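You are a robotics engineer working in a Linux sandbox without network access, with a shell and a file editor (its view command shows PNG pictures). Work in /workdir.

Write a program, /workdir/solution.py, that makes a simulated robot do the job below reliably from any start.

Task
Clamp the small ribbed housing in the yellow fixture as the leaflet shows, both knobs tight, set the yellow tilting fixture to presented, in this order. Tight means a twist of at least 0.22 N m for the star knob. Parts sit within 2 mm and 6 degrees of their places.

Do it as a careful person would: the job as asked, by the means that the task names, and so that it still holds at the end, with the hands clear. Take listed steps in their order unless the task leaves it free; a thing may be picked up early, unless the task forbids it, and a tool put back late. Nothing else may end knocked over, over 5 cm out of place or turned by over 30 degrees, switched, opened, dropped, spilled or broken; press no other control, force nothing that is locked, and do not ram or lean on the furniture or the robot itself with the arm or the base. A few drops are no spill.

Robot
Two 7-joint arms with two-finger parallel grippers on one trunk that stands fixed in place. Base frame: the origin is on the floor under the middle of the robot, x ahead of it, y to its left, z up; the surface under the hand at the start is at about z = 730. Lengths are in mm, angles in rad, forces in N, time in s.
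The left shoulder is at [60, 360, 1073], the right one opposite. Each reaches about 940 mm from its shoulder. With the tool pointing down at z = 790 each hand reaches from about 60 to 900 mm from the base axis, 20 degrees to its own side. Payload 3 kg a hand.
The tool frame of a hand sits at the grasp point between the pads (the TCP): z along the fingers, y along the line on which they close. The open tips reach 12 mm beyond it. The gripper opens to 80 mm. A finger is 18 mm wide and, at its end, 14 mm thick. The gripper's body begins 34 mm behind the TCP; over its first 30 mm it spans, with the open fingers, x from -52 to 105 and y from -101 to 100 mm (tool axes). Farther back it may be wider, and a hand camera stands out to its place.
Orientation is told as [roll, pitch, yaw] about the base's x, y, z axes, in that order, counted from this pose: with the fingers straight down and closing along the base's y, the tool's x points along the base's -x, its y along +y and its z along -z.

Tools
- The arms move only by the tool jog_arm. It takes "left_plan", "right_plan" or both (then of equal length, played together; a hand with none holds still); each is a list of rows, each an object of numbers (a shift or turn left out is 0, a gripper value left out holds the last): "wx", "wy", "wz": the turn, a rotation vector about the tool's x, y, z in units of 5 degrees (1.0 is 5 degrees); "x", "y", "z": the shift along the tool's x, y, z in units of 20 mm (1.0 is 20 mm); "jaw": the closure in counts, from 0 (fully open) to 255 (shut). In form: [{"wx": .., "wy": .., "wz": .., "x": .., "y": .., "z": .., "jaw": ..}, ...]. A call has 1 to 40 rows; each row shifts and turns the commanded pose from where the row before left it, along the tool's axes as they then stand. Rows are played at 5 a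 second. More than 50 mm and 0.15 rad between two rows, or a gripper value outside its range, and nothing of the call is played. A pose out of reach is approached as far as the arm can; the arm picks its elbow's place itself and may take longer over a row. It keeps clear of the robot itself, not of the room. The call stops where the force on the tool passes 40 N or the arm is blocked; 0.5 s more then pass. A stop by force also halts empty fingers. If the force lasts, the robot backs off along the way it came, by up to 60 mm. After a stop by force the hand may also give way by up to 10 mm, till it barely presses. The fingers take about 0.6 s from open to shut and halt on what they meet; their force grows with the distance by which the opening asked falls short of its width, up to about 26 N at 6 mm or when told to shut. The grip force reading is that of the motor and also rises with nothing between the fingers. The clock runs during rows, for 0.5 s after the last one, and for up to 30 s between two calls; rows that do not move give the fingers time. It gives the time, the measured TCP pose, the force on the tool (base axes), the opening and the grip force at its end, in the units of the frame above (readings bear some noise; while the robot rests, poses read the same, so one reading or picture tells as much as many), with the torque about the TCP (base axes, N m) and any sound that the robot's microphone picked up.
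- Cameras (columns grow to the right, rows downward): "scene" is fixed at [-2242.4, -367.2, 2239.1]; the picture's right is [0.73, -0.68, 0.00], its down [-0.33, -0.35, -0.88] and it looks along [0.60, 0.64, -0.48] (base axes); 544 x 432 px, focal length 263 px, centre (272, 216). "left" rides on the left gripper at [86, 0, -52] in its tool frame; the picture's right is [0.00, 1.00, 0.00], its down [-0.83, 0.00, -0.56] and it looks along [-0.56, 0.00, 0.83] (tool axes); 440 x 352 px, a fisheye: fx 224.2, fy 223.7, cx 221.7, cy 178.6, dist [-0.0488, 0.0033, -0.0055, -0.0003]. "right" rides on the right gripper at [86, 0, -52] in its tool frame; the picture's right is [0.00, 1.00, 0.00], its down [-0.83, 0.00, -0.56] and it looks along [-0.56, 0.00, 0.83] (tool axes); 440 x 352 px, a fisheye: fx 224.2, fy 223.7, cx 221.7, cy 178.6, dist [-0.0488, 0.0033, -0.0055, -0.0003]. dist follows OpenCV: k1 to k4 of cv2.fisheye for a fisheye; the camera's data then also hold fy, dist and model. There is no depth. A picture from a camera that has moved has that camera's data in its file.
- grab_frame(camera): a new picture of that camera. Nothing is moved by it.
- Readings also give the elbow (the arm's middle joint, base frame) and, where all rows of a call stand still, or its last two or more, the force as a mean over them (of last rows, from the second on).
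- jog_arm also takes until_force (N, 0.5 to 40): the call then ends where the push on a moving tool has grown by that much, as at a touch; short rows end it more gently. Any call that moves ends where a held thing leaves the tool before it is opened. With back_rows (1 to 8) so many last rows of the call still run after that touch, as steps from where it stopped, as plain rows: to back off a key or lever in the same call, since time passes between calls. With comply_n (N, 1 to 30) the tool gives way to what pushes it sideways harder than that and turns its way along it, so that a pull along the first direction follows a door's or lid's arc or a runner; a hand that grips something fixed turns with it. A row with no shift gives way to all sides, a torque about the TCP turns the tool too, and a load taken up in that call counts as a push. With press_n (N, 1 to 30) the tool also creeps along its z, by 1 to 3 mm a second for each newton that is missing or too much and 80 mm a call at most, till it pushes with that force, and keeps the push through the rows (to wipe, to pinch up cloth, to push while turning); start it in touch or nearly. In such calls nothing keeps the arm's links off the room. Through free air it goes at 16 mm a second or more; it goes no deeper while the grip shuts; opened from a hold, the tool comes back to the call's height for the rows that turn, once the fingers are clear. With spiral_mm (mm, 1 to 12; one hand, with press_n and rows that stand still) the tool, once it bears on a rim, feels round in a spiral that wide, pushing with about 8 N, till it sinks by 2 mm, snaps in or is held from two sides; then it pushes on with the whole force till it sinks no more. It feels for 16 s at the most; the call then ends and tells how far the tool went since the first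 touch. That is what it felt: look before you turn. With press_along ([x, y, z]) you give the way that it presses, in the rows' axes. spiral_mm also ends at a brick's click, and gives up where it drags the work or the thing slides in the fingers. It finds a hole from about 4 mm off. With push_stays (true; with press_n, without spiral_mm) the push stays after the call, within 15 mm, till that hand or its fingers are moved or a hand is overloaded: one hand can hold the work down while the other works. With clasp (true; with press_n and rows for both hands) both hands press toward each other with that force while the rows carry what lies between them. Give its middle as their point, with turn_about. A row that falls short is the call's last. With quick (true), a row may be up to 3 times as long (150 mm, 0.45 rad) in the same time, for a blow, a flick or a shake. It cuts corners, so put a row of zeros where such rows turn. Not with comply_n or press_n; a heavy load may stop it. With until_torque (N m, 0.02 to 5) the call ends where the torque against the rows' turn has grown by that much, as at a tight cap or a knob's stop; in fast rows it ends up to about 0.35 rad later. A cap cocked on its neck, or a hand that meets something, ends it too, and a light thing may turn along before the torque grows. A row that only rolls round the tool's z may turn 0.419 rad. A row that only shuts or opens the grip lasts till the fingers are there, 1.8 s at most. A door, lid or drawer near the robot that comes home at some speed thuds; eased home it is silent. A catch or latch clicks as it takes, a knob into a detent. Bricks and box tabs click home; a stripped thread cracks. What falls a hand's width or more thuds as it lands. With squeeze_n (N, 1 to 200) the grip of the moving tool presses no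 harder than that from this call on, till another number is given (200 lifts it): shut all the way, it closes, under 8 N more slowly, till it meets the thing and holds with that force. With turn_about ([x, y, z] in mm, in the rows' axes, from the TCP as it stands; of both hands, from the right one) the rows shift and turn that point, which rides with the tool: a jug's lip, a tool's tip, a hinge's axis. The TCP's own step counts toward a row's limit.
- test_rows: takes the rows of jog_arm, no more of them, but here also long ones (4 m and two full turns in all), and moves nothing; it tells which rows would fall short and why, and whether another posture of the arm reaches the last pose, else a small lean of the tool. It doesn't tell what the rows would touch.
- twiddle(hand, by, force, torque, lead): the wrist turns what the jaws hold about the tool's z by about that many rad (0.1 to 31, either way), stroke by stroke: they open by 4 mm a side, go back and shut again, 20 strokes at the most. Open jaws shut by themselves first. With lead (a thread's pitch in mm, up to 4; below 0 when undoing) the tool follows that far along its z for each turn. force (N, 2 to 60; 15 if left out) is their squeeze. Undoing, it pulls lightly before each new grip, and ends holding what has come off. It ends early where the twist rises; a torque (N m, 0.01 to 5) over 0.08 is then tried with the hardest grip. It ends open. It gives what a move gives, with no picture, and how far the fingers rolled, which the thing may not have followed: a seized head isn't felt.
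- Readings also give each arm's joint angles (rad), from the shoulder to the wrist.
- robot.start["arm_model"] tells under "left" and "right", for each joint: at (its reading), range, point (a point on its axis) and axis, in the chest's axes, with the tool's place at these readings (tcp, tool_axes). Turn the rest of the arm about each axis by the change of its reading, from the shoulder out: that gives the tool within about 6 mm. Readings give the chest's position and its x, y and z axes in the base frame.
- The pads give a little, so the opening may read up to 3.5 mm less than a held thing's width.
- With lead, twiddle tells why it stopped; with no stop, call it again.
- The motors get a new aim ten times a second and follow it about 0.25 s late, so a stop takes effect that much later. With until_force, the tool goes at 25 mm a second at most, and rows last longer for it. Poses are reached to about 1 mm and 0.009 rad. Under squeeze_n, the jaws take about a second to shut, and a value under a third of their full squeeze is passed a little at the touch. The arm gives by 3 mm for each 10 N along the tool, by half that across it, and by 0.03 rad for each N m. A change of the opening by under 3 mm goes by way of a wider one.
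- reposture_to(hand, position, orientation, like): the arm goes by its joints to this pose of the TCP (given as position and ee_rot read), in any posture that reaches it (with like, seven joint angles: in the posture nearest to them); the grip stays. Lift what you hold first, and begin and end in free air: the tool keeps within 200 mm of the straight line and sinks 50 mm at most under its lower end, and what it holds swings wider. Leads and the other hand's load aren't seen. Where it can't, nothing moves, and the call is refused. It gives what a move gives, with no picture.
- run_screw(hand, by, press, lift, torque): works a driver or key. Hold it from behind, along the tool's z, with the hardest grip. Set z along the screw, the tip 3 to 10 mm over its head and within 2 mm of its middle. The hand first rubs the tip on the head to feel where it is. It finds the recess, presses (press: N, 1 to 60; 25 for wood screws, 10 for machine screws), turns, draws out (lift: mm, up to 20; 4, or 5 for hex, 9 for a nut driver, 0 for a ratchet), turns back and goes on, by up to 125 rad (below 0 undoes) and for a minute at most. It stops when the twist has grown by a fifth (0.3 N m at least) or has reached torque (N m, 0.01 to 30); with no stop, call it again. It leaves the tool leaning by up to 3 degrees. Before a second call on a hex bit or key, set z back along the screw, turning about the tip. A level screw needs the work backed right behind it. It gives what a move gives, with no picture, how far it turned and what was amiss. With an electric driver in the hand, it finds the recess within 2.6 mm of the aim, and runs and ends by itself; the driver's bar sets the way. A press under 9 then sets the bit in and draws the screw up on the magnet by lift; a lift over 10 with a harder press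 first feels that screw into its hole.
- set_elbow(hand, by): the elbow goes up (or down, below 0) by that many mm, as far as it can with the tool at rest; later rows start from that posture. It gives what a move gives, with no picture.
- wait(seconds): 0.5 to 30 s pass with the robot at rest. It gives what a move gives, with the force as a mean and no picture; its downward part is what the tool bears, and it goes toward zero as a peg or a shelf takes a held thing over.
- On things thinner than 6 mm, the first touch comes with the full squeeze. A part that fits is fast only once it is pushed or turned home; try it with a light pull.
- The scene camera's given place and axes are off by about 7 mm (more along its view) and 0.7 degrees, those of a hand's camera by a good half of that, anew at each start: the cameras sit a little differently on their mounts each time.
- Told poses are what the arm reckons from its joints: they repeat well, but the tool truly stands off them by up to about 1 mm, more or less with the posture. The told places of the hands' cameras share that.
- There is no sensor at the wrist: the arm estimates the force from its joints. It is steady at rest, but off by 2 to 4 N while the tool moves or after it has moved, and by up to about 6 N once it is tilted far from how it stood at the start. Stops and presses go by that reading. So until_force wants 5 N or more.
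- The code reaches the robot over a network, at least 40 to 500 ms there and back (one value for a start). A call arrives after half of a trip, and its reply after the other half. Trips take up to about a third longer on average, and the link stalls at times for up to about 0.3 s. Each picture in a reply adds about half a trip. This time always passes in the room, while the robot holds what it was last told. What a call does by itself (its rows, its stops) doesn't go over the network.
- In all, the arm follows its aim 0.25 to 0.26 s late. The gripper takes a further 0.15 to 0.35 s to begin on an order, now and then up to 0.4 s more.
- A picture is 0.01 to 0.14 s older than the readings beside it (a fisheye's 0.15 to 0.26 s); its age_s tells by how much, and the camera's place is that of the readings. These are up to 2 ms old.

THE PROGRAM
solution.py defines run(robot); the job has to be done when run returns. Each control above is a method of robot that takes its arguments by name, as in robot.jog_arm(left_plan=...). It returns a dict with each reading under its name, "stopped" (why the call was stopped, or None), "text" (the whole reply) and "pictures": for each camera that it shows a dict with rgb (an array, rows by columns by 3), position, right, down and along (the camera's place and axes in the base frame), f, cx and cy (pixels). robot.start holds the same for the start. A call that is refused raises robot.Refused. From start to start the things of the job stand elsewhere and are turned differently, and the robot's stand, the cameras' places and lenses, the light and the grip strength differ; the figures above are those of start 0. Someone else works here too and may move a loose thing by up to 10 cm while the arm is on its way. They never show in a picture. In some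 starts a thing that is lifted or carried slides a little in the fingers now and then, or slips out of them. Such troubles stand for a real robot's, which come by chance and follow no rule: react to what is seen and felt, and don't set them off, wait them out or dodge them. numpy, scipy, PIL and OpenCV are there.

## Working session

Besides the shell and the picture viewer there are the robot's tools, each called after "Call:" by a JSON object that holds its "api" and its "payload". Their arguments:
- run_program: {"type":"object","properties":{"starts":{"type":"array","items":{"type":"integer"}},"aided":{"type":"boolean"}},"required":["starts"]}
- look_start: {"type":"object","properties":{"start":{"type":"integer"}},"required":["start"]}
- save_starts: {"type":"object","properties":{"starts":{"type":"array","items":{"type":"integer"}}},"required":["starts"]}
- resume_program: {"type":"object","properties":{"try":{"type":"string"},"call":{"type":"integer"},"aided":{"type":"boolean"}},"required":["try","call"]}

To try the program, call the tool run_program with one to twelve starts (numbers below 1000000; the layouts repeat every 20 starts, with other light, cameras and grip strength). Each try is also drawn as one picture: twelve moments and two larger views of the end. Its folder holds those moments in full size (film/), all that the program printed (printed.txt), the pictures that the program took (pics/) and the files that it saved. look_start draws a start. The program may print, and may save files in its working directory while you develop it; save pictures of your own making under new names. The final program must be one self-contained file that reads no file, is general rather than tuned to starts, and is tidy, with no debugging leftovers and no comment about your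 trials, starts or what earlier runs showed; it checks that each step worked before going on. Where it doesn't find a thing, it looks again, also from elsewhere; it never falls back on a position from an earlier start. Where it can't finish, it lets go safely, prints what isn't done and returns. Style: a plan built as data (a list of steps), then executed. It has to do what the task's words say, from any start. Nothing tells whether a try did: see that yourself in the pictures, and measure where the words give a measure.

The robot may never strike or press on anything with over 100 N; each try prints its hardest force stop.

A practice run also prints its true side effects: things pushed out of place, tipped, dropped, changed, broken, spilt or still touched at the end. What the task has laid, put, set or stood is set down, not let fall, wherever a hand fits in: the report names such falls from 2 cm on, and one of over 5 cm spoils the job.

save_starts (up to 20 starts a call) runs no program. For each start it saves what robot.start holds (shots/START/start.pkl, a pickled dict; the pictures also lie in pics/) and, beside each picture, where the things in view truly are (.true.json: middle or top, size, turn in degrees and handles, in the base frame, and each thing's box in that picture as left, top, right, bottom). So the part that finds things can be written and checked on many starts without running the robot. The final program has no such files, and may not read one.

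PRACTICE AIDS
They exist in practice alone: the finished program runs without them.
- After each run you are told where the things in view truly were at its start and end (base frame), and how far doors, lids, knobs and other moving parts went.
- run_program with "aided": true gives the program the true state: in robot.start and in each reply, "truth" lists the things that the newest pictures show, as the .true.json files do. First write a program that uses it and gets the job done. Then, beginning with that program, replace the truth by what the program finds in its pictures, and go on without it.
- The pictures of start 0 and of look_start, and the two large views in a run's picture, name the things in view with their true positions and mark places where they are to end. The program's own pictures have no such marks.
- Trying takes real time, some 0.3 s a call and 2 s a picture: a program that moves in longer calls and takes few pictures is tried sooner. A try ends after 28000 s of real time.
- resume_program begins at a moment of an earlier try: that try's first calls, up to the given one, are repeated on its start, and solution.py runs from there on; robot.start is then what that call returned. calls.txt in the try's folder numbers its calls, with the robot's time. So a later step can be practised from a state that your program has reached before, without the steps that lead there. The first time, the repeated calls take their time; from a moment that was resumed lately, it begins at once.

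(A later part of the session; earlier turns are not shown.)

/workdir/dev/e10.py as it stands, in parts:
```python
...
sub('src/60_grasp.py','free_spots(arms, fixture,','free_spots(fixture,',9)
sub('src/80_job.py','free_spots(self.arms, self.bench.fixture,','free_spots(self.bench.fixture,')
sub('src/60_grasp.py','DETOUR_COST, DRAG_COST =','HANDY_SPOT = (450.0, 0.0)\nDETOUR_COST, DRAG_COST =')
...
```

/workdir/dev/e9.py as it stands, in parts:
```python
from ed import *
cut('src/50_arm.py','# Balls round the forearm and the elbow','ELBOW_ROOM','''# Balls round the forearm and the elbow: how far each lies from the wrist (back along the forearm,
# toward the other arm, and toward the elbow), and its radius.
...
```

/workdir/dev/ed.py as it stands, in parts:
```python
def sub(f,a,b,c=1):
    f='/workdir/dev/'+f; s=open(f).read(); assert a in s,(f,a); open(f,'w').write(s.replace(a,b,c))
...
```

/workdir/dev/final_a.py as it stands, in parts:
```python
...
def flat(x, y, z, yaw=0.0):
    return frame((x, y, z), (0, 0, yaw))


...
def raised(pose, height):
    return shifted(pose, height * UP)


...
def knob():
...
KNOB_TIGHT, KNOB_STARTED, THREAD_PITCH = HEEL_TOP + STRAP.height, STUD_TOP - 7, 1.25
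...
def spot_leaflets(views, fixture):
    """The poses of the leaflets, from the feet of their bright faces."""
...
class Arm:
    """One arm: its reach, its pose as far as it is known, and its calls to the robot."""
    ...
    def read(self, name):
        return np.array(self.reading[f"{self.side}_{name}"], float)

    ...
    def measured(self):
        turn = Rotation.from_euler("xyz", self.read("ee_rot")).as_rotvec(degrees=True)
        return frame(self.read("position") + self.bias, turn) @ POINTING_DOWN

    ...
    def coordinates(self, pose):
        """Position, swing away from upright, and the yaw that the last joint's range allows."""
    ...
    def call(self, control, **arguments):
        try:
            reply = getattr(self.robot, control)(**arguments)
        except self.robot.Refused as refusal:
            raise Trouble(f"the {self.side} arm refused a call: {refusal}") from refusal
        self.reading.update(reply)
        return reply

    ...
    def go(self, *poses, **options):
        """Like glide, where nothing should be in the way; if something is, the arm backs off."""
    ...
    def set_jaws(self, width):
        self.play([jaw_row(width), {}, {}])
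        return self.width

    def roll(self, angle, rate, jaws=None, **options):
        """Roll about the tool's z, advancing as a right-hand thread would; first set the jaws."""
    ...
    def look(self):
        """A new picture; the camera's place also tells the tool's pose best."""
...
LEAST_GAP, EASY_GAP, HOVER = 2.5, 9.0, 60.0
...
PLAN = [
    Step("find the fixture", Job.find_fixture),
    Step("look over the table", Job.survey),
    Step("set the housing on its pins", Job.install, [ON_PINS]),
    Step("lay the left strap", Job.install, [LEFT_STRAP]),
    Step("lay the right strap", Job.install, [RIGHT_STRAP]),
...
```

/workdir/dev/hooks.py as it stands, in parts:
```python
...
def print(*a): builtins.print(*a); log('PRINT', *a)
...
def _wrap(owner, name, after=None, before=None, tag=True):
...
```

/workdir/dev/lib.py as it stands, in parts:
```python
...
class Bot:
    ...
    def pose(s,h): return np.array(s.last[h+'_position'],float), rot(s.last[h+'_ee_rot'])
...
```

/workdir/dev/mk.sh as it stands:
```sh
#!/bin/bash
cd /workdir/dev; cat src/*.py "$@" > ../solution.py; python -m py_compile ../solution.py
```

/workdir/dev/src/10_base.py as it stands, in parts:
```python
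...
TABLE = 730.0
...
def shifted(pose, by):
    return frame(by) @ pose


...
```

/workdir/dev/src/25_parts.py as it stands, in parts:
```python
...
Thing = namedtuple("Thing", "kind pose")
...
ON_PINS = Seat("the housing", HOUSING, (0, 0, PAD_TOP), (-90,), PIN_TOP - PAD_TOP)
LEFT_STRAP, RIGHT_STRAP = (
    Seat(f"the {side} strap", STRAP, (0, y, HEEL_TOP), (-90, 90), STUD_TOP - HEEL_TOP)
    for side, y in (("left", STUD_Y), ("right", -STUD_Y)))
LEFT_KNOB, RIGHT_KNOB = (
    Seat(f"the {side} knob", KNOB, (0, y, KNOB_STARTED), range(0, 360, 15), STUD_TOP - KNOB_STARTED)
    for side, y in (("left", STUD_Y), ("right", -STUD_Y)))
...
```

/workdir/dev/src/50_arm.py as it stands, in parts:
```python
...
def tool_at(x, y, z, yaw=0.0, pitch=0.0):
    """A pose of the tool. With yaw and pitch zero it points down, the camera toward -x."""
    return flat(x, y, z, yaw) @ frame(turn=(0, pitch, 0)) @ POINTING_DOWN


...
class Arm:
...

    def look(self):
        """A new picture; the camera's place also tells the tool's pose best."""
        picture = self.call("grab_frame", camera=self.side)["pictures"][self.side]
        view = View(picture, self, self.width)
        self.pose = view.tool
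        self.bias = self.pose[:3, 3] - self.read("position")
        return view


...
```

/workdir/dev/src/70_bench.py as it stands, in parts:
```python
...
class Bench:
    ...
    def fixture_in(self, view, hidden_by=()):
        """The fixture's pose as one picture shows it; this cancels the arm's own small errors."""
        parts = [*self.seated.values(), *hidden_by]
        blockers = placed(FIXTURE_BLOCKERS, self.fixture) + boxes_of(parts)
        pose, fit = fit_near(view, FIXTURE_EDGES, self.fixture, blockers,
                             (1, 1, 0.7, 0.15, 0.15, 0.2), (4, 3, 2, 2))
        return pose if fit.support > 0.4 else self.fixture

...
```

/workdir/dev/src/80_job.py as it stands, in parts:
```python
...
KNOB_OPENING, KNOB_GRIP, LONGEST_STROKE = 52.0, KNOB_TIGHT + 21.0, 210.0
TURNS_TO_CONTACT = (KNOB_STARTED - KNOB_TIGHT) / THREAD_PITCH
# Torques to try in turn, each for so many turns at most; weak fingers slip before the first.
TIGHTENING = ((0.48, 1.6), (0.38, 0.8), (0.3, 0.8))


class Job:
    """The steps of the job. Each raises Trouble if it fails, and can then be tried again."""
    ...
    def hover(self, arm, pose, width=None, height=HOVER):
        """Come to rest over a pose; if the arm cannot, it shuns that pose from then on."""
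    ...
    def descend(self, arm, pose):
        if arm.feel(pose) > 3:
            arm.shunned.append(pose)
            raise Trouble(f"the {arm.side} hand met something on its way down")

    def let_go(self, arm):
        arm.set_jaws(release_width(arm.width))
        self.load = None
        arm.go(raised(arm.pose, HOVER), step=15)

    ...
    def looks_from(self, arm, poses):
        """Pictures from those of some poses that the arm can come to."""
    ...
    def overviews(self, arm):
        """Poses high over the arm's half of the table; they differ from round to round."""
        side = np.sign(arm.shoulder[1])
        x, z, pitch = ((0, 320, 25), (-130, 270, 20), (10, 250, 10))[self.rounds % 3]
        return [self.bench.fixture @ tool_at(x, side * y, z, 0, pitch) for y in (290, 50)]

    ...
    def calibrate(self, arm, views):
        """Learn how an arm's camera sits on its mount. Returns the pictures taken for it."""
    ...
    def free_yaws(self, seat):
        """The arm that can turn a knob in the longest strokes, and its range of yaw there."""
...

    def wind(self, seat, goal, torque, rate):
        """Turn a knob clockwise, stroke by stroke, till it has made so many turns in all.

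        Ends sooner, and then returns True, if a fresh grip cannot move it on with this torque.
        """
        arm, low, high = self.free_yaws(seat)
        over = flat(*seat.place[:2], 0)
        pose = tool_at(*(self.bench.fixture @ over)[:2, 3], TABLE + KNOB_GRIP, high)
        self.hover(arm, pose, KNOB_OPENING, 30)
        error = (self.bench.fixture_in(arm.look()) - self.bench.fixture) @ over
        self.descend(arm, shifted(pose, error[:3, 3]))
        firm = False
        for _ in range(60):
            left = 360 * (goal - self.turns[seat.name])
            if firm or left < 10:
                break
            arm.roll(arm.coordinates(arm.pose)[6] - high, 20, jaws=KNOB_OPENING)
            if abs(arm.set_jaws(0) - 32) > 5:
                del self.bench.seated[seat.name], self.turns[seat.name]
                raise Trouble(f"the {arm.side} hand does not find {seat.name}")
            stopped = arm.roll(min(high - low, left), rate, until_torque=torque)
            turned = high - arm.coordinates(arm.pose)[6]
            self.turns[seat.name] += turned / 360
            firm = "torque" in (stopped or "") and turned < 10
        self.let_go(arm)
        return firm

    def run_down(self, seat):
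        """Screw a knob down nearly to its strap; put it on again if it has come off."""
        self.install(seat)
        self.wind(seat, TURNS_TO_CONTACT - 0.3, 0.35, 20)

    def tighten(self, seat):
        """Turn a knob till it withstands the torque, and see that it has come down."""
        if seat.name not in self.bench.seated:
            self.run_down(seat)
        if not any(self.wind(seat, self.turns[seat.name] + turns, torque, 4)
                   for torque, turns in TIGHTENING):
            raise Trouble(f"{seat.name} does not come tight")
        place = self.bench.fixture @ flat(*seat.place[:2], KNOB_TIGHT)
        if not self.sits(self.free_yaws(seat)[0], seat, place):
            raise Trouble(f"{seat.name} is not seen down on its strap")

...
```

```bash
cd /workdir/dev; cat > x4.py <<'EOF'


def run(robot):
    arm = Arm(robot, "left"); arm.look()
    np.set_printoptions(precision=2, suppress=True, linewidth=200)
    yaw = lambda: arm.coordinates(arm.measured())[6]
    high = arm.coordinates(arm.pose)[6]
    print("start", arm.read("position"), high, arm.width, arm.read("gripper_force"), arm.read("torque"))
    def fresh(dz=None):
        arm.roll(arm.coordinates(arm.pose)[6] - high, 20, jaws=52)
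        if dz is not None: arm.go(raised(arm.pose, 865 + dz - arm.pose[2, 3]))
        arm.set_jaws(0)
    def series(rate, rows, n, tag):
        t0 = arm.read("torque")[2]; out = []
        for _ in range(n):
            arm.call("jog_arm", left_plan=[{"wz": rate / 5}] * rows); out.append(arm.read("torque")[2])
        arm.pose = arm.pose @ flat(0, 0, 0, rate * rows * n)
        print(tag, "w", arm.width, "F", arm.read("gripper_force"), "z", arm.read("position")[2], "t0", t0, np.array(out), "mean", np.mean(out[1:]).round(3))
    def levels(ls, rate, angle, dz=None):
        for l in ls:
            fresh(dz); t = arm.reading["t"]
            s = arm.roll(angle, rate, until_torque=l)
            print(f"  level {l} rate {rate} dz {dz}: turned {high - arm.coordinates(arm.pose)[6]:.1f} stop {bool(s)} T {arm.read('torque')} w {arm.width} dt {arm.reading['t'] - t:.1f}")
    series(4, 2, 8, "slow")
    r = arm.call("wait", seconds=1); print("wait", arm.read("torque"))
    fresh(0); series(20, 1, 5, "fast")
    levels((0.16, 0.2, 0.22, 0.24, 0.26, 0.28, 0.3, 0.34), 4, 24, 0)
    levels((0.22, 0.26, 0.3, 0.34, 0.4), 15, 60, 0)
    for dz in (-3, -6, 3):
        fresh(dz); series(4, 2, 6, f"dz {dz}")
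        levels((0.26, 0.32, 0.4, 0.5), 4, 24, dz)
    fresh(0); arm.roll(-0, 20, jaws=52); arm.roll(50, 20)
    for tq in (0.24, 0.3, 0.4):
        y0 = yaw()
        r = arm.call("twiddle", hand="left", by=0.4, force=60, torque=tq, lead=1.25)
        print("twiddle", tq, y0, yaw(), r["stopped"], [l for l in r["text"].splitlines() if not l.startswith(("left", "right", "chest", "head"))])
    arm.pose = arm.measured(); arm.set_jaws(52); arm.go(raised(arm.pose, 60))
EOF
./mk.sh x4.py; grep -h -E "^\[.*wind True" ../runs/0{39,44}_*/log.txt | awk '{print $(NF-1)}' | sort | uniq -c; for r in ../runs/0{39,44}_*; do echo $(basename $r) $(grep -E "wind True" $r/log.txt | awk '{printf "%s ", $(NF-1)}') L $(grep -E "grip left (3[23]|2[12])" $r/log.txt | awk '{s+=$NF;n++} END{if(n)print s/n}') R $(grep -E "grip right (3[23]|2[12])" $r/log.txt | awk '{s+=$NF;n++} END{if(n)print s/n}') slips $(grep -c slipped $r/printed.txt); done
```

```text
      2 0.3,
     14 0.38,
     50 0.48,
039_start112 0.48, 0.48, 0.48, L 37.6 R 37.0333 slips 0
039_start115 0.48, 0.48, 0.48, L 45.075 R 44.6 slips 1
039_start116 L 34.9 R 34.9 slips 0
039_start132 0.48, 0.48, 0.48, L 38.35 R 38.1333 slips 0
039_start136 0.38, 0.38, 0.38, L 19.9 R 20.0429 slips 2
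039_start62 0.38, 0.38, 0.38, L 31.2 R 31.12 slips 1
039_start65 0.38, 0.38, 0.38, L 24.1 R 23.8556 slips 3
039_start75 0.48, 0.48, 0.48, L 27.0667 R 26.9 slips 0
039_start77 0.48, 0.48, 0.48, L 26.05 R 26.65 slips 0
039_start92 0.48, 0.38, 0.48, L 23.9 R 23.975 slips 2
039_start95 0.3, 0.38, 0.3, L 22.0667 R 22.35 slips 0
039_start96 L 31.6 R 30.8333 slips 0
044_start135 0.48, 0.38, 0.48, L 25.8 R 25.9286 slips 1
044_start152 0.48, 0.48, 0.48, L 39.15 R 38.7667 slips 0
044_start156 0.38, 0.38, 0.48, L 22.05 R 21.975 slips 0
044_start176 0.48, 0.48, 0.48, L 41.2 R 40.875 slips 2
044_start30 0.48, 0.48, 0.48, L 35.9 R 35.9 slips 0
044_start32 0.48, 0.48, 0.48, L 31.1667 R 31.3667 slips 0
044_start33 0.48, 0.48, 0.48, L 41.9 R 42 slips 1
044_start34 0.48, 0.48, 0.48, L 38.0429 R 38 slips 2
044_start35 0.48, 0.48, 0.48, L 39.8 R 40 slips 0
044_start36 0.48, 0.48, 0.48, L 29.2 R 29.125 slips 0
044_start39 0.48, 0.48, 0.48, L 30 R 30.025 slips 0
044_start48 0.48, 0.48, 0.48, L 38 R 37.9 slips 0
```

Call:
{"api": "resume_program", "payload": {"try": "045_start202", "call": 395}}

```text
start 202: the program ran to its end; ended at 1149 s after 142 calls; force stops 0; side effects: none; picture: runs/046_start202/film.png
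truly, at the start (base frame, mm): small ribbed housing middle [724.0, 243.0, 752.0], turned 110.0 degrees; clamp strap middle [472.0, 127.0, 735.0], turned -126.0 degrees; clamp strap middle [751.0, -5.0, 735.0], turned 46.0 degrees; star knob middle [500.0, -62.0, 740.0], turned -30.0 degrees; star knob middle [597.0, -292.0, 740.0], turned -109.0 degrees; yellow tilting fixture middle [631.0, -32.0, 795.0], turned to -0.0 degrees (shut 0.0, open 40.0); oil seal middle [588.0, -453.0, 736.0], turned -90.0 degrees; wide bore plug middle [673.0, -453.0, 738.0], turned -90.0 degrees
truly, at the end (base frame, mm): small ribbed housing middle [628.0, -19.0, 812.0], turned -90.0 degrees; clamp strap middle [628.0, 62.0, 840.0], turned 89.0 degrees; clamp strap middle [629.0, -99.0, 839.0], turned -91.0 degrees; star knob middle [628.0, 62.0, 855.0], turned -138.0 degrees; star knob middle [628.0, -98.0, 854.0], turned -104.0 degrees; yellow tilting fixture middle [631.0, -32.0, 795.0], turned to -0.0 degrees (shut 0.0, open 40.0); leaflet middle [925.0, 4.0, 863.0], turned -91.0 degrees; oil seal middle [588.0, -453.0, 736.0], turned -90.0 degrees; wide bore plug middle [673.0, -453.0, 738.0], turned -90.0 degrees
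truly, parts that move: yellow tilting fixture turns from 0 (shut) to 40 (open) degrees: -0 at the start, -0 to 0.2 on the way, -0 at the end
3.1
  level 0.28 rate 4 dz 0: turned 2.9 stop True T [-0.4  -0.06 -0.27] w 33.0 dt 1.5
  level 0.3 rate 4 dz 0: turned 24.0 stop False T [-0.2   0.1   0.08] w 33.0 dt 2.8
  level 0.34 rate 4 dz 0: turned 24.0 stop False T [0.   0.19 0.06] w 33.0 dt 2.9
  level 0.22 rate 15 dz 0: turned 4.0 stop True T [ 0.03  0.11 -0.09] w 33.0 dt 1.3
  level 0.26 rate 15 dz 0: turned 54.7 stop True T [-0.12  0.16 -0.2 ] w 33.3 dt 2.4
  level 0.3 rate 15 dz 0: turned 60.0 stop False T [-0.24  0.07 -0.2 ] w 33.3 dt 2.4
  level 0.34 rate 15 dz 0: turned 60.0 stop False T [-0.32  0.08  0.07] w 33.3 dt 2.4
  level 0.4 rate 15 dz 0: turned 60.0 stop False T [-0.08 -0.02  0.17] w 33.3 dt 2.4
dz -3 w 33.0 F 20.9 z 862.3 t0 -0.17 [ 0.22  0.23  0.05  0.06  0.04 -0.12] mean 0.052
  level 0.26 rate 4 dz -3: turned 6.5 stop True T [ 0.11  0.24 -0.21] w 33.0 dt 1.7
  level 0.32 rate 4 dz -3: turned 24.0 stop False T [ 0.06  0.07 -0.07] w 33.3 dt 3.2
  level 0.4 rate 4 dz -3: turned 24.0 stop False T [-0.27  0.07 -0.07] w 33.3 dt 3.3
  level 0.5 rate 4 dz -3: turned 24.0 stop False T [0.07 0.06 0.01] w 33.3 dt 2.4
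dz -6 w 33.0 F 20.9 z 859.6 t0 -0.08 [ 0.1   0.08 -0.12  0.22 -0.03 -0.12] mean 0.006
  level 0.26 rate 4 dz -6: turned 7.2 stop True T [-0.1   0.26 -0.1 ] w 33.0 dt 1.7
  level 0.32 rate 4 dz -6: turned 24.0 stop False T [-0.14  0.2  -0.07] w 33.3 dt 2.8
  level 0.4 rate 4 dz -6: turned 24.0 stop False T [-0.06 -0.18 -0.1 ] w 33.3 dt 2.8
  level 0.5 rate 4 dz -6: turned 24.0 stop False T [-0.13  0.01 -0.12] w 33.3 dt 2.4
dz 3 w 32.7 F 20.8 z 867.9 t0 -0.23 [ 0.09 -0.11  0.01  0.1  -0.13 -0.12] mean -0.05
  level 0.26 rate 4 dz 3: turned 24.0 stop False T [-0.11  0.   -0.08] w 33.0 dt 2.7
  level 0.32 rate 4 dz 3: turned 24.0 stop False T [-0.2   0.14  0.  ] w 33.3 dt 2.7
  level 0.4 rate 4 dz 3: turned 24.0 stop False T [ 0.06  0.21 -0.14] w 33.3 dt 2.8
  level 0.5 rate 4 dz 3: turned 24.0 stop False T [ 0.01 -0.01 -0.09] w 33.3 dt 2.8
twiddle 0.24 -45.091377404567815 -46.925759086882664 the twist at the wrist rose to the torque asked for ['t: 1125.5', 'fingers rolled: 0.017', 'strokes: 2', 'stopped: the twist at the wrist rose to the torque asked for']
twiddle 0.3 -46.925759086882664 -47.89927167293682 the twist at the wrist rose to the torque asked for ['t: 1138.8', 'fingers rolled: 0.017', 'strokes: 2', 'stopped: the twist at the wrist rose to the torque asked for']
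twiddle 0.4 -47.89927167293682 -70.99004377946983 None ['t: 1145.3', 'fingers rolled: 0.401', 'strokes: 1']
```

```bash
cd /workdir; cat runs/046_start202/printed.txt
```

```text
start [628.2 -97.9 865.1] 5.1157215582048465 33.0 21.4 [-0.43  0.01 -0.07]
slow w 33.0 F 20.9 z 865.0 t0 -0.07 [ 0.09 -0.1   0.27  0.   -0.02  0.23  0.06 -0.13] mean 0.044
wait [-0.11  0.14 -0.21]
fast w 33.6 F 20.7 z 865.3 t0 -0.19 [-0.28 -0.1   0.08  0.04 -0.02] mean -0.0
  level 0.16 rate 4 dz 0: turned 2.4 stop True T [-0.11  0.15 -0.25] w 33.0 dt 1.4
  level 0.2 rate 4 dz 0: turned 2.1 stop True T [-0.1   0.19 -0.24] w 33.0 dt 1.4
  level 0.22 rate 4 dz 0: turned 2.0 stop True T [-0.21  0.11 -0.2 ] w 33.0 dt 1.4
  level 0.24 rate 4 dz 0: turned 3.1 stop True T [-0.42  0.1  -0.17] w 33.0 dt 1.5
  level 0.26 rate 4 dz 0: turned 24.0 stop False T [-0.01  0.09 -0.02] w 33.0 dt 3.1
  level 0.28 rate 4 dz 0: turned 2.9 stop True T [-0.4  -0.06 -0.27] w 33.0 dt 1.5
  level 0.3 rate 4 dz 0: turned 24.0 stop False T [-0.2   0.1   0.08] w 33.0 dt 2.8
  level 0.34 rate 4 dz 0: turned 24.0 stop False T [0.   0.19 0.06] w 33.0 dt 2.9
  level 0.22 rate 15 dz 0: turned 4.0 stop True T [ 0.03  0.11 -0.09] w 33.0 dt 1.3
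  level 0.26 rate 15 dz 0: turned 54.7 stop True T [-0.12  0.16 -0.2 ] w 33.3 dt 2.4
  level 0.3 rate 15 dz 0: turned 60.0 stop False T [-0.24  0.07 -0.2 ] w 33.3 dt 2.4
  level 0.34 rate 15 dz 0: turned 60.0 stop False T [-0.32  0.08  0.07] w 33.3 dt 2.4
  level 0.4 rate 15 dz 0: turned 60.0 stop False T [-0.08 -0.02  0.17] w 33.3 dt 2.4
dz -3 w 33.0 F 20.9 z 862.3 t0 -0.17 [ 0.22  0.23  0.05  0.06  0.04 -0.12] mean 0.052
  level 0.26 rate 4 dz -3: turned 6.5 stop True T [ 0.11  0.24 -0.21] w 33.0 dt 1.7
  level 0.32 rate 4 dz -3: turned 24.0 stop False T [ 0.06  0.07 -0.07] w 33.3 dt 3.2
  level 0.4 rate 4 dz -3: turned 24.0 stop False T [-0.27  0.07 -0.07] w 33.3 dt 3.3
  level 0.5 rate 4 dz -3: turned 24.0 stop False T [0.07 0.06 0.01] w 33.3 dt 2.4
dz -6 w 33.0 F 20.9 z 859.6 t0 -0.08 [ 0.1   0.08 -0.12  0.22 -0.03 -0.12] mean 0.006
  level 0.26 rate 4 dz -6: turned 7.2 stop True T [-0.1   0.26 -0.1 ] w 33.0 dt 1.7
  level 0.32 rate 4 dz -6: turned 24.0 stop False T [-0.14  0.2  -0.07] w 33.3 dt 2.8
  level 0.4 rate 4 dz -6: turned 24.0 stop False T [-0.06 -0.18 -0.1 ] w 33.3 dt 2.8
  level 0.5 rate 4 dz -6: turned 24.0 stop False T [-0.13  0.01 -0.12] w 33.3 dt 2.4
dz 3 w 32.7 F 20.8 z 867.9 t0 -0.23 [ 0.09 -0.11  0.01  0.1  -0.13 -0.12] mean -0.05
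  level 0.26 rate 4 dz 3: turned 24.0 stop False T [-0.11  0.   -0.08] w 33.0 dt 2.7
  level 0.32 rate 4 dz 3: turned 24.0 stop False T [-0.2   0.14  0.  ] w 33.3 dt 2.7
  level 0.4 rate 4 dz 3: turned 24.0 stop False T [ 0.06  0.21 -0.14] w 33.3 dt 2.8
  level 0.5 rate 4 dz 3: turned 24.0 stop False T [ 0.01 -0.01 -0.09] w 33.3 dt 2.8
twiddle 0.24 -45.091377404567815 -46.925759086882664 the twist at the wrist rose to the torque asked for ['t: 1125.5', 'fingers rolled: 0.017', 'strokes: 2', 'stopped: the twist at the wrist rose to the torque asked for']
twiddle 0.3 -46.925759086882664 -47.89927167293682 the twist at the wrist rose to the torque asked for ['t: 1138.8', 'fingers rolled: 0.017', 'strokes: 2', 'stopped: the twist at the wrist rose to the torque asked for']
twiddle 0.4 -47.89927167293682 -70.99004377946983 None ['t: 1145.3', 'fingers rolled: 0.401', 'strokes: 1']
```

```bash
cd /workdir/dev
cat > x5.py <<'EOF'


def run(robot):
    arm = Arm(robot, "left"); arm.look()
    np.set_printoptions(precision=2, suppress=True, linewidth=200)
    yaw = lambda: arm.coordinates(arm.measured())[6]
    high = arm.coordinates(arm.pose)[6]
    def back():
        arm.roll(arm.coordinates(arm.pose)[6] - high, 20, jaws=52)
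    def tw(tq, by=0.4):
        y0, t0 = yaw(), arm.reading["t"]
        r = arm.call("twiddle", hand="left", by=by, force=60, torque=tq, lead=1.25)
        arm.pose = arm.measured()
        print(f"twiddle {tq} yaw {y0:.1f} -> {yaw():.1f} dt {r['t']-t0:.1f} w {arm.width} z {arm.read('position')[2]}", [l for l in r["text"].splitlines() if not l.startswith(("left", "right", "chest", "head", "t:"))], [k for k in r if not k.startswith(("left", "right"))] if tq == 0.33 else "")
    for l in (0.1, 0.14, 0.18, 0.22, 0.22, 0.26):
        back(); arm.roll(24, 4); back()
        s = arm.roll(24, 4, until_torque=l)
        print(f"air level {l}: turned {high - arm.coordinates(arm.pose)[6]:.1f} stop {bool(s)} T {arm.read('torque')}")
    back()
    for tq in (0.33, 0.36, 0.3): tw(tq)
    back(); arm.roll(90, 20); arm.set_jaws(0); arm.roll(-90, 10); back()
    for _ in range(6): tw(0.24)
    back()
    tw(0.3); tw(0.3); tw(0.33)
    arm.set_jaws(52); arm.go(raised(arm.pose, 60))
EOF
./mk.sh x5.py
```

```text
(no output)
```

Call:
{"api": "resume_program", "payload": {"try": "045_start202", "call": 395}}

```text
start 202: the program ran to its end; ended at 1071 s after 46 calls; force stops 0; side effects: none; picture: runs/047_start202/film.png
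truly, at the start (base frame, mm): small ribbed housing middle [724.0, 243.0, 752.0], turned 110.0 degrees; clamp strap middle [472.0, 127.0, 735.0], turned -126.0 degrees; clamp strap middle [751.0, -5.0, 735.0], turned 46.0 degrees; star knob middle [500.0, -62.0, 740.0], turned -30.0 degrees; star knob middle [597.0, -292.0, 740.0], turned -109.0 degrees; yellow tilting fixture middle [631.0, -32.0, 795.0], turned to -0.0 degrees (shut 0.0, open 40.0); oil seal middle [588.0, -453.0, 736.0], turned -90.0 degrees; wide bore plug middle [673.0, -453.0, 738.0], turned -90.0 degrees
truly, at the end (base frame, mm): small ribbed housing middle [628.0, -18.0, 812.0], turned -90.0 degrees; clamp strap middle [628.0, 62.0, 840.0], turned 89.0 degrees; clamp strap middle [629.0, -99.0, 839.0], turned -91.0 degrees; star knob middle [628.0, 62.0, 855.0], turned -138.0 degrees; star knob middle [628.0, -98.0, 854.0], turned -88.0 degrees; yellow tilting fixture middle [631.0, -32.0, 795.0], turned to -0.0 degrees (shut 0.0, open 40.0); leaflet middle [925.0, 4.0, 863.0], turned -91.0 degrees; oil seal middle [588.0, -453.0, 736.0], turned -90.0 degrees; wide bore plug middle [673.0, -453.0, 738.0], turned -90.0 degrees
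truly, parts that move: yellow tilting fixture turns from 0 (shut) to 40 (open) degrees: -0 at the start, -0 to -0 on the way, -0 at the end
air level 0.1: turned 24.0 stop False T [-0.17  0.08 -0.17]
air level 0.14: turned 24.0 stop False T [-0.06  0.09 -0.16]
air level 0.18: turned 24.0 stop False T [-0.21  0.03  0.02]
air level 0.22: turned 24.0 stop False T [-0.17  0.31 -0.12]
air level 0.22: turned 24.0 stop False T [ 0.01  0.25 -0.08]
air level 0.26: turned 24.0 stop False T [-0.18  0.22 -0.16]
twiddle 0.33 yaw 5.5 -> -17.5 dt 6.8 w 50.7 z 864.7 ['fingers rolled: 0.401', 'strokes: 1'] ['stopped', 'text', 't', 'chest position', 'chest axes', 'head pan, tilt', 'fingers rolled', 'strokes', 'pictures']
twiddle 0.36 yaw -17.5 -> -39.4 dt 14.8 w 51.0 z 864.8 ['fingers rolled: 0.401', 'strokes: 2'] 
twiddle 0.3 yaw -39.4 -> -39.5 dt 13.2 w 51.0 z 864.9 ['fingers rolled: 0.0', 'strokes: 2', 'stopped: the twist at the wrist rose to the torque asked for'] 
twiddle 0.24 yaw 5.0 -> -17.9 dt 6.3 w 51.0 z 864.7 ['fingers rolled: 0.401', 'strokes: 1'] 
twiddle 0.24 yaw -17.9 -> -37.9 dt 15.1 w 51.0 z 864.7 ['fingers rolled: 0.227', 'strokes: 2', 'stopped: the twist at the wrist rose to the torque asked for'] 
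twiddle 0.24 yaw -37.9 -> -38.8 dt 13.5 w 51.0 z 864.6 ['fingers rolled: 0.017', 'strokes: 2', 'stopped: the twist at the wrist rose to the torque asked for'] 
twiddle 0.24 yaw -38.8 -> -41.6 dt 13.5 w 51.0 z 864.6 ['fingers rolled: 0.017', 'strokes: 2', 'stopped: the twist at the wrist rose to the torque asked for'] 
twiddle 0.24 yaw -41.6 -> -44.6 dt 13.4 w 51.0 z 864.6 ['fingers rolled: 0.017', 'strokes: 2', 'stopped: the twist at the wrist rose to the torque asked for'] 
twiddle 0.24 yaw -44.6 -> -46.2 dt 13.4 w 51.0 z 864.6 ['fingers rolled: 0.017', 'strokes: 2', 'stopped: the twist at the wrist rose to the torque asked for'] 
twiddle 0.3 yaw 5.3 -> -3.7 dt 14.0 w 50.7 z 864.7 ['fingers rolled: 0.017', 'strokes: 2', 'stopped: the twist at the wrist rose to the torque asked for'] 
twiddle 0.3 yaw -3.7 -> -6.4 dt 13.4 w 50.7 z 864.8 ['fingers rolled: 0.017', 'strokes: 2', 'stopped: the twist at the wrist rose to the torque asked for'] 
twiddle 0.33 yaw -6.4 -> -10.9 dt 13.5 w 50.7 z 864.9 ['fingers rolled: 0.017', 'strokes: 2', 'stopped: the twist at the wrist rose to the torque asked for'] ['stopped', 'text', 't', 'chest position', 'chest axes', 'head pan, tilt', 'fingers rolled', 'strokes', 'pictures']
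```

```bash
cd /workdir; cat runs/047_start202/printed.txt
```

```text
air level 0.1: turned 24.0 stop False T [-0.17  0.08 -0.17]
air level 0.14: turned 24.0 stop False T [-0.06  0.09 -0.16]
air level 0.18: turned 24.0 stop False T [-0.21  0.03  0.02]
air level 0.22: turned 24.0 stop False T [-0.17  0.31 -0.12]
air level 0.22: turned 24.0 stop False T [ 0.01  0.25 -0.08]
air level 0.26: turned 24.0 stop False T [-0.18  0.22 -0.16]
twiddle 0.33 yaw 5.5 -> -17.5 dt 6.8 w 50.7 z 864.7 ['fingers rolled: 0.401', 'strokes: 1'] ['stopped', 'text', 't', 'chest position', 'chest axes', 'head pan, tilt', 'fingers rolled', 'strokes', 'pictures']
twiddle 0.36 yaw -17.5 -> -39.4 dt 14.8 w 51.0 z 864.8 ['fingers rolled: 0.401', 'strokes: 2'] 
twiddle 0.3 yaw -39.4 -> -39.5 dt 13.2 w 51.0 z 864.9 ['fingers rolled: 0.0', 'strokes: 2', 'stopped: the twist at the wrist rose to the torque asked for'] 
twiddle 0.24 yaw 5.0 -> -17.9 dt 6.3 w 51.0 z 864.7 ['fingers rolled: 0.401', 'strokes: 1'] 
twiddle 0.24 yaw -17.9 -> -37.9 dt 15.1 w 51.0 z 864.7 ['fingers rolled: 0.227', 'strokes: 2', 'stopped: the twist at the wrist rose to the torque asked for'] 
twiddle 0.24 yaw -37.9 -> -38.8 dt 13.5 w 51.0 z 864.6 ['fingers rolled: 0.017', 'strokes: 2', 'stopped: the twist at the wrist rose to the torque asked for'] 
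twiddle 0.24 yaw -38.8 -> -41.6 dt 13.5 w 51.0 z 864.6 ['fingers rolled: 0.017', 'strokes: 2', 'stopped: the twist at the wrist rose to the torque asked for'] 
twiddle 0.24 yaw -41.6 -> -44.6 dt 13.4 w 51.0 z 864.6 ['fingers rolled: 0.017', 'strokes: 2', 'stopped: the twist at the wrist rose to the torque asked for'] 
twiddle 0.24 yaw -44.6 -> -46.2 dt 13.4 w 51.0 z 864.6 ['fingers rolled: 0.017', 'strokes: 2', 'stopped: the twist at the wrist rose to the torque asked for'] 
twiddle 0.3 yaw 5.3 -> -3.7 dt 14.0 w 50.7 z 864.7 ['fingers rolled: 0.017', 'strokes: 2', 'stopped: the twist at the wrist rose to the torque asked for'] 
twiddle 0.3 yaw -3.7 -> -6.4 dt 13.4 w 50.7 z 864.8 ['fingers rolled: 0.017', 'strokes: 2', 'stopped: the twist at the wrist rose to the torque asked for'] 
twiddle 0.33 yaw -6.4 -> -10.9 dt 13.5 w 50.7 z 864.9 ['fingers rolled: 0.017', 'strokes: 2', 'stopped: the twist at the wrist rose to the torque asked for'] ['stopped', 'text', 't', 'chest position', 'chest axes', 'head pan, tilt', 'fingers rolled', 'strokes', 'pictures']
```

```bash
cd /workdir/dev; cat ed.py
python - <<'EOF'
from ed import *
sub('src/80_job.py', '''# Torques to try in turn, each for so many turns at most; weak fingers slip before the first.
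TIGHTENING = ((0.48, 1.6), (0.38, 0.8), (0.3, 0.8))
''', '''# A knob is turned on till it is firm; weak fingers slide sooner, and it then has to prove tight.
FIRM_TORQUE, TIGHT_TORQUE, TIGHTENING_TURNS = 0.48, 0.24, 1.6
''')
sub('src/80_job.py', '''    def wind(self, seat, goal, torque, rate):
        """Turn a knob clockwise, stroke by stroke, till it has made so many turns in all.

        Ends sooner, and then returns True, if a fresh grip cannot move it on with this torque.
        """
        arm, low, high = self.free_yaws(seat)
        over = flat(*seat.place[:2], 0)
        pose = tool_at(*(self.bench.fixture @ over)[:2, 3], TABLE + KNOB_GRIP, high)
        self.hover(arm, pose, KNOB_OPENING, 30)
        error = (self.bench.fixture_in(arm.look()) - self.bench.fixture) @ over
        self.descend(arm, shifted(pose, error[:3, 3]))
        firm = False
''', '''    def straddle(self, seat):
        """Bring open fingers down round a knob. Returns the arm and its range of yaw there."""
        arm, low, high = self.free_yaws(seat)
        over = flat(*seat.place[:2], 0)
        pose = tool_at(*(self.bench.fixture @ over)[:2, 3], TABLE + KNOB_GRIP, high)
        self.hover(arm, pose, KNOB_OPENING, 30)
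        error = (self.bench.fixture_in(arm.look()) - self.bench.fixture) @ over
        self.descend(arm, shifted(pose, error[:3, 3]))
        return arm, low, high

    def wind(self, seat, goal, torque, rate):
        """Turn a knob clockwise, stroke by stroke, till it has made so many turns in all.

        Ends sooner, and then returns True, if a fresh grip cannot move it on with this torque.
        """
        arm, low, high = self.straddle(seat)
        firm = False
''')
sub('src/80_job.py', '''    def run_down(self, seat):
''', '''    def proves_tight(self, seat):
        arm, _, _ = self.straddle(seat)
        tight = arm.twiddle(TIGHT_TORQUE)
        self.let_go(arm)
        return tight

    def run_down(self, seat):
''')
sub('src/80_job.py', '''        if not any(self.wind(seat, self.turns[seat.name] + turns, torque, 4)
                   for torque, turns in TIGHTENING):
''', '''        goal = self.turns[seat.name] + TIGHTENING_TURNS
        if not (self.wind(seat, goal, FIRM_TORQUE, 4) or self.proves_tight(seat)):
''')
sub('src/50_arm.py', '''    def look(self):
''', '''    def twiddle(self, torque):
        """Give a knob a short clockwise turn. Returns whether the twist rose to this torque."""
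        reply = self.call("twiddle", hand=self.side, by=0.6, force=60, torque=torque,
                          lead=THREAD_PITCH)
        self.pose = self.measured()
        return "torque asked" in (reply["stopped"] or "")

    def look(self):
''')
EOF
cat src/70_bench.py; grep -n "def release_width" -A6 src/*.py; grep -n "ON_PINS\b\|LEFT_STRAP\|LEFT_KNOB" src/2*.py src/6*.py; grep -n "def succeeds" -A14 src/10_base.py
```

```text
def sub(f,a,b,c=1):
    f='/workdir/dev/'+f; s=open(f).read(); assert a in s,(f,a); open(f,'w').write(s.replace(a,b,c))
def cut(f,a,b,new):
    f='/workdir/dev/'+f; s=open(f).read(); i=s.index(a); j=s.index(b,i) if b else len(s); open(f,'w').write(s[:i]+new+s[j:])
# ---------------------------------------------------------------- what stands where

class Bench:
    """What is known of the table: the fixture, the leaflets, and the parts, loose or seated."""

    def __init__(self):
        self.fixture = None
        self.leaflets, self.loose, self.seated = [], [], {}

    def fixed(self):
        leaflets = [box for pose in self.leaflets for box in placed(LEAFLET, pose)]
        return fixture_boxes(self.fixture) + leaflets + [RACK.at(self.fixture)]

    def standing(self):
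        return self.fixed() + boxes_of(self.seated.values())

    def boxes(self, without=None):
        return self.standing() + boxes_of(thing for thing in self.loose if thing is not without)

    def forget(self, gone):
        self.loose = [thing for thing in self.loose if thing is not gone]

    def due(self, kind):
        """How many parts of a kind should be lying on the table."""
        seated = [thing.kind.name for thing in self.seated.values()]
        return STOCK[kind.name] - seated.count(kind.name)

    def lying(self, kind):
        return [thing for thing in self.loose if thing.kind.name == kind.name]

    def lacks(self, kind):
        return len(self.lying(kind)) < self.due(kind)

    def notice(self, views, around, reach):
        """Bring the upright loose parts up to date with what some pictures show round a place."""
        def remoteness(thing, others):
            return min([np.inf] + [distance_between(thing.pose, other.pose) for other in others])

        chart, zone, loose = Chart.around(around, reach, 2.0), WORK_ZONE.at(self.fixture), []
        for kind in filter(self.due, (HOUSING, STRAP, KNOB)):
            fallen = [thing for thing in self.lying(kind) if thing.kind.righting]
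            seen = [thing for thing in spot_parts(views, kind, chart, self.standing())
                    if remoteness(thing, fallen) > 20 and zone.distance(thing.pose[:3, 3]) < 15]
            unseen = [thing for thing in self.lying(kind) if remoteness(thing, seen) > 20]
            unseen.sort(key=lambda thing: -remoteness(thing, seen))
            loose += (seen + unseen)[:self.due(kind)]
        self.loose = loose

    def look_again(self, view, thing):
        """A part as a closer picture shows it, turned as near to its old pose as its symmetry
        allows; None if it is no longer there."""
        self.forget(thing)
        pose, fit = fit_part([view], thing.kind, thing.pose, self.standing())
        if fit.support > 0.8 * PLAINLY_SEEN:
            self.loose.append(Thing(thing.kind, pose))
        self.notice([view], thing.pose, 150)
        for other in self.loose:
            turn = wrapped(yaw_of(other.pose) - yaw_of(thing.pose), thing.kind.period)
            near = distance_between(other.pose, thing.pose) < 12 and abs(turn) < 15
            if other.kind is thing.kind and near:
                self.forget(other)
                pose = flat(*other.pose[:3, 3], yaw_of(thing.pose) + turn)
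                self.loose.append(Thing(other.kind, pose))
                return self.loose[-1]
        return None

    def fixture_in(self, view, hidden_by=()):
        """The fixture's pose as one picture shows it; this cancels the arm's own small errors."""
        parts = [*self.seated.values(), *hidden_by]
        blockers = placed(FIXTURE_BLOCKERS, self.fixture) + boxes_of(parts)
        pose, fit = fit_near(view, FIXTURE_EDGES, self.fixture, blockers,
                             (1, 1, 0.7, 0.15, 0.15, 0.2), (4, 3, 2, 2))
        return pose if fit.support > 0.4 else self.fixture

    def shows_seated(self, view, thing):
        """Whether a picture shows a part at a pose on the fixture; a knob may have any yaw."""
        kind = thing.kind
        pose = self.fixture_in(view, [thing]) @ inverse(self.fixture) @ thing.pose
        blockers = placed(FIXTURE_BLOCKERS, self.fixture) + placed(kind.walls, pose)
        poses = [pose @ flat(0, 0, 0, yaw) for yaw in (range(0, 60, 10) if kind is KNOB else [0])]
        fits = [fit_near(view, kind.edges, one, blockers, (1, 1, 0.5, 1, 1, 4))[1] for one in poses]
        fit = max(fits, key=lambda fit: fit.support)
        return fit.support > PLAINLY_SEEN and np.abs(fit.values[:5]).max() < 3.5


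src/60_grasp.py:74:def release_width(width):
src/60_grasp.py-75-    return min(width + 16, FULLY_OPEN)
src/60_grasp.py-76-
src/60_grasp.py-77-
src/60_grasp.py-78-def carries(options, destinations, boxes, seated, count):
src/60_grasp.py-79-    """The easiest few ways to bring a thing to one of the destinations with one of the grasps."""
src/60_grasp.py-80-    found = []
src/25_parts.py:153:ON_PINS = Seat("the housing", HOUSING, (0, 0, PAD_TOP), (-90,), PIN_TOP - PAD_TOP)
src/25_parts.py:154:LEFT_STRAP, RIGHT_STRAP = (
src/25_parts.py:157:LEFT_KNOB, RIGHT_KNOB = (
28:def succeeds(action, *arguments):
29-    """Whether an action goes through. A trouble, or a fit that breaks down, is reported."""
30-    try:
31-        action(*arguments)
32-    except (Trouble, ValueError, IndexError, cv2.error) as trouble:
33-        print(f"  trouble: {trouble}")
34-        return False
35-    return True
36-
37-
38-# ---------------------------------------------------------------- geometry
39-
40-def frame(at=(0, 0, 0), turn=(0, 0, 0)):
41-    """A pose from a position and a rotation vector."""
42-    pose = np.eye(4)
```

```bash
cd /workdir/dev; python - <<'EOF'
from ed import *
sub('src/80_job.py', '''        tight = arm.twiddle(TIGHT_TORQUE)
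        self.let_go(arm)
''', '''        tight = arm.twiddle(TIGHT_TORQUE)
        arm.set_jaws(KNOB_OPENING)
        arm.go(raised(arm.pose, HOVER), step=15)
''')
EOF
cat > /tmp/pre.py <<'EOF'

_init2 = Job.__init__
def _i2(self, robot):
    _init2(self, robot); b = self.bench
    b.fixture = flat(628, -18, 730, 0)
    for seat, yaw in ((ON_PINS, -90), (LEFT_STRAP, 90), (RIGHT_STRAP, -90), (LEFT_KNOB, 0), (RIGHT_KNOB, 0)):
        b.seated[seat.name] = Thing(seat.kind, b.fixture @ flat(*seat.place, yaw))
    self.turns[LEFT_KNOB.name] = self.turns[RIGHT_KNOB.name] = 5.3
    arm = self.arms[0]; arm.look(); self.let_go(arm)
    own = self.looks_from(arm, self.overviews(arm)); self.calibrate(arm, own)
    arm = self.arms[1]; own = self.looks_from(arm, self.overviews(arm)); self.calibrate(arm, own)
    b.leaflets = spot_leaflets(own, b.fixture)
    for seat, yaw in ((ON_PINS, -90), (LEFT_STRAP, 90), (RIGHT_STRAP, -90), (LEFT_KNOB, 0), (RIGHT_KNOB, 0)):
        b.seated[seat.name] = Thing(seat.kind, b.fixture @ flat(*seat.place, yaw))
Job.__init__ = _i2
_wrap(Job, 'proves_tight', lambda r, *a: r)
PLAN[:] = PLAN[9:]
EOF
./mk.sh hooks.py /tmp/pre.py; sed -n 150,165p src/25_parts.py
```

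```text
# there; `lead` is how far above it the part first meets its pin or stud.
Seat = namedtuple("Seat", "name kind place turns lead")
KNOB_TIGHT, KNOB_STARTED, THREAD_PITCH = HEEL_TOP + STRAP.height, STUD_TOP - 7, 1.25
ON_PINS = Seat("the housing", HOUSING, (0, 0, PAD_TOP), (-90,), PIN_TOP - PAD_TOP)
LEFT_STRAP, RIGHT_STRAP = (
    Seat(f"the {side} strap", STRAP, (0, y, HEEL_TOP), (-90, 90), STUD_TOP - HEEL_TOP)
    for side, y in (("left", STUD_Y), ("right", -STUD_Y)))
LEFT_KNOB, RIGHT_KNOB = (
    Seat(f"the {side} knob", KNOB, (0, y, KNOB_STARTED), range(0, 360, 15), STUD_TOP - KNOB_STARTED)
    for side, y in (("left", STUD_Y), ("right", -STUD_Y)))


def boxes_of(things):
    return [box for thing in things for box in placed(thing.kind.boxes, thing.pose)]
```

Call:
{"api": "resume_program", "payload": {"try": "045_start202", "call": 395}}

```text
start 202: the program ran to its end; ended at 1278 s after 158 calls; force stops 0; side effects: none; picture: runs/048_start202/film.png
truly, at the start (base frame, mm): small ribbed housing middle [724.0, 243.0, 752.0], turned 110.0 degrees; clamp strap middle [472.0, 127.0, 735.0], turned -126.0 degrees; clamp strap middle [751.0, -5.0, 735.0], turned 46.0 degrees; star knob middle [500.0, -62.0, 740.0], turned -30.0 degrees; star knob middle [597.0, -292.0, 740.0], turned -109.0 degrees; yellow tilting fixture middle [631.0, -32.0, 795.0], turned to -0.0 degrees (shut 0.0, open 40.0); oil seal middle [588.0, -453.0, 736.0], turned -90.0 degrees; wide bore plug middle [673.0, -453.0, 738.0], turned -90.0 degrees
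truly, at the end (base frame, mm): small ribbed housing middle [619.0, -18.0, 809.0], turned -90.0 degrees; clamp strap middle [601.0, 62.0, 829.0], turned 89.0 degrees; clamp strap middle [602.0, -99.0, 830.0], turned -91.0 degrees; star knob middle [592.0, 62.0, 841.0], turned -66.0 degrees; star knob middle [592.0, -98.0, 841.0], turned -97.0 degrees; yellow tilting fixture middle [633.0, -32.0, 798.0], turned to 40.0 degrees (shut 0.0, open 40.0); oil seal middle [588.0, -453.0, 736.0], turned -90.0 degrees; wide bore plug middle [673.0, -453.0, 738.0], turned -90.0 degrees
truly, parts that move: yellow tilting fixture turns from 0 (shut) to 40 (open) degrees: -0 at the start, -0 to 40 on the way, 40 at the end
Done: the housing is clamped and the fixture is presented.
```

```bash
cd /workdir; cut -c1-190 runs/048_start202/log.txt | grep -v "  pic "
```

```text
[21 879s]   fit_cameras [ 0.95 -1.31 -6.58] [-0.2   0.56 -0.2 ] F [627.4  -16.38 730.07] 0.01 sup 0.65 (1.1)
[42 912s]   fit_cameras [-5.2   0.87 -0.57] [-0.06 -0.38 -0.2 ] F [628.5  -17.88 730.13] -0.02 sup 0.63 (1.1)
[42 912s]   spot_leaflets ['[834, 5, 730]y-1', '[826, -627, 730]y0'] 
[42 912s] tighten the right knob
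[42 912s]   free_yaws ('left', np.float64(-125.0), np.float64(5.0)) 
[50 928s]   fit_near fixture [-0.82  1.01  0.73  0.02  0.07  0.02] sup 0.88 n 307
[51 931s]   feel left 0.0 
[68 1004s]   wind False turns 6.90 (6.9, 0.48, 4) 
[68 1004s]   free_yaws ('left', np.float64(-125.0), np.float64(5.0)) 
[72 1009s]   fit_near fixture [-0.97  1.12  0.71  0.01  0.07 -0.  ] sup 0.89 n 307
[73 1012s]   feel left 0.0 
[74 1026s]   stop left the twist at the wrist rose to the torque asked fo [628.0, -98.0, 866.0] F [ 0.1  0.4 -0.9] T [-0.15  0.06 -0.17] w 51.0
[74 1026s]   TEXT fingers rolled: 0.017
[74 1026s]   TEXT strokes: 2
[76 1030s]   proves_tight True 
[76 1030s]   free_yaws ('left', np.float64(-125.0), np.float64(5.0)) 
[76 1030s] sits 
[77 1030s]   fit_near fixture [-1.11  1.09  0.75  0.01  0.05 -0.  ] sup 0.91 n 308
[77 1030s]   fit_near part [-0.75  0.34 -0.34  0.04 -0.05  1.52] sup 0.65 n 155
[77 1030s] tighten the left knob
[77 1030s]   free_yaws ('left', np.float64(-177.5), np.float64(32.5)) 
[80 1034s]   fit_near fixture [-0.96  1.26 -0.1   0.03  0.06  0.08] sup 0.88 n 269
[81 1037s]   feel left 0.0 
[94 1095s]   wind False turns 6.90 (6.9, 0.48, 4) 
[94 1095s]   free_yaws ('left', np.float64(-177.5), np.float64(32.5)) 
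[100 1105s]   fit_near fixture [-0.89  1.29 -0.15  0.05  0.05  0.08] sup 0.90 n 272
[101 1109s]   feel left 0.0 
[102 1123s]   stop left the twist at the wrist rose to the torque asked fo [628.0, 62.0, 865.0] F [-1.   0.5 -0.4] T [-0.1   0.   -0.21] w 50.7
[102 1123s]   TEXT fingers rolled: 0.244
[102 1123s]   TEXT strokes: 2
[104 1127s]   proves_tight True 
[104 1127s]   free_yaws ('left', np.float64(-177.5), np.float64(32.5)) 
[104 1127s] sits 
[105 1127s]   fit_near fixture [-0.76  1.42 -0.21  0.05  0.04  0.08] sup 0.90 n 307
[105 1127s]   fit_near part [-0.27 -0.16 -0.21 -0.14  0.06 -0.44] sup 0.68 n 157
[105 1127s] tighten the right knob
[105 1127s]   free_yaws ('left', np.float64(-125.0), np.float64(5.0)) 
[108 1131s]   fit_near fixture [-0.93  1.19  0.7   0.01  0.06  0.01] sup 0.88 n 307
[109 1134s]   feel left 0.0 
[126 1208s]   wind False turns 8.50 (np.float64(8.5), 0.48, 4) 
[126 1208s]   free_yaws ('left', np.float64(-125.0), np.float64(5.0)) 
[130 1213s]   fit_near fixture [-0.94  0.93  0.85  0.02  0.07  0.02] sup 0.89 n 307
[131 1216s]   feel left 0.0 
[132 1229s]   stop left the twist at the wrist rose to the torque asked fo [628.0, -98.0, 866.0] F [ 0.   0.6 -0.3] T [-0.2   0.07 -0.13] w 51.0
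[132 1229s]   TEXT fingers rolled: 0.017
[132 1229s]   TEXT strokes: 2
[134 1234s]   proves_tight True 
[134 1234s]   free_yaws ('left', np.float64(-125.0), np.float64(5.0)) 
[134 1234s] sits 
[135 1234s]   fit_near fixture [-1.02  0.87  0.63  0.01  0.05  0.01] sup 0.91 n 308
[135 1234s]   fit_near part [-0.84  0.31 -0.33 -0.02  0.02  0.93] sup 0.61 n 155
[135 1234s] present 
[142 1250s]   feel left 0.0 
[143 1252s]   grip right 21.9 21.3
[144 1256s]   TEXT heard: click
[145 1258s]   stop right  the force on the tool changed by as much as was a [591.0, -171.0, 897.0] F [-0.7 -0.2 -0.3] T [ 0.14 -0.1  -0.04] w 21.9
[155 1272s]   tilt_seen 39.66374668385309 
[158 1278s] PRINT Done: the housing is clamped and the fixture is presented.
```

```bash
cd /workdir/dev; ./mk.sh; cp ../solution.py final_b.py; awk 'length>100' ../solution.py | wc -l; grep -c "pickle\|log(" ../solution.py
```

```text
0
1
```

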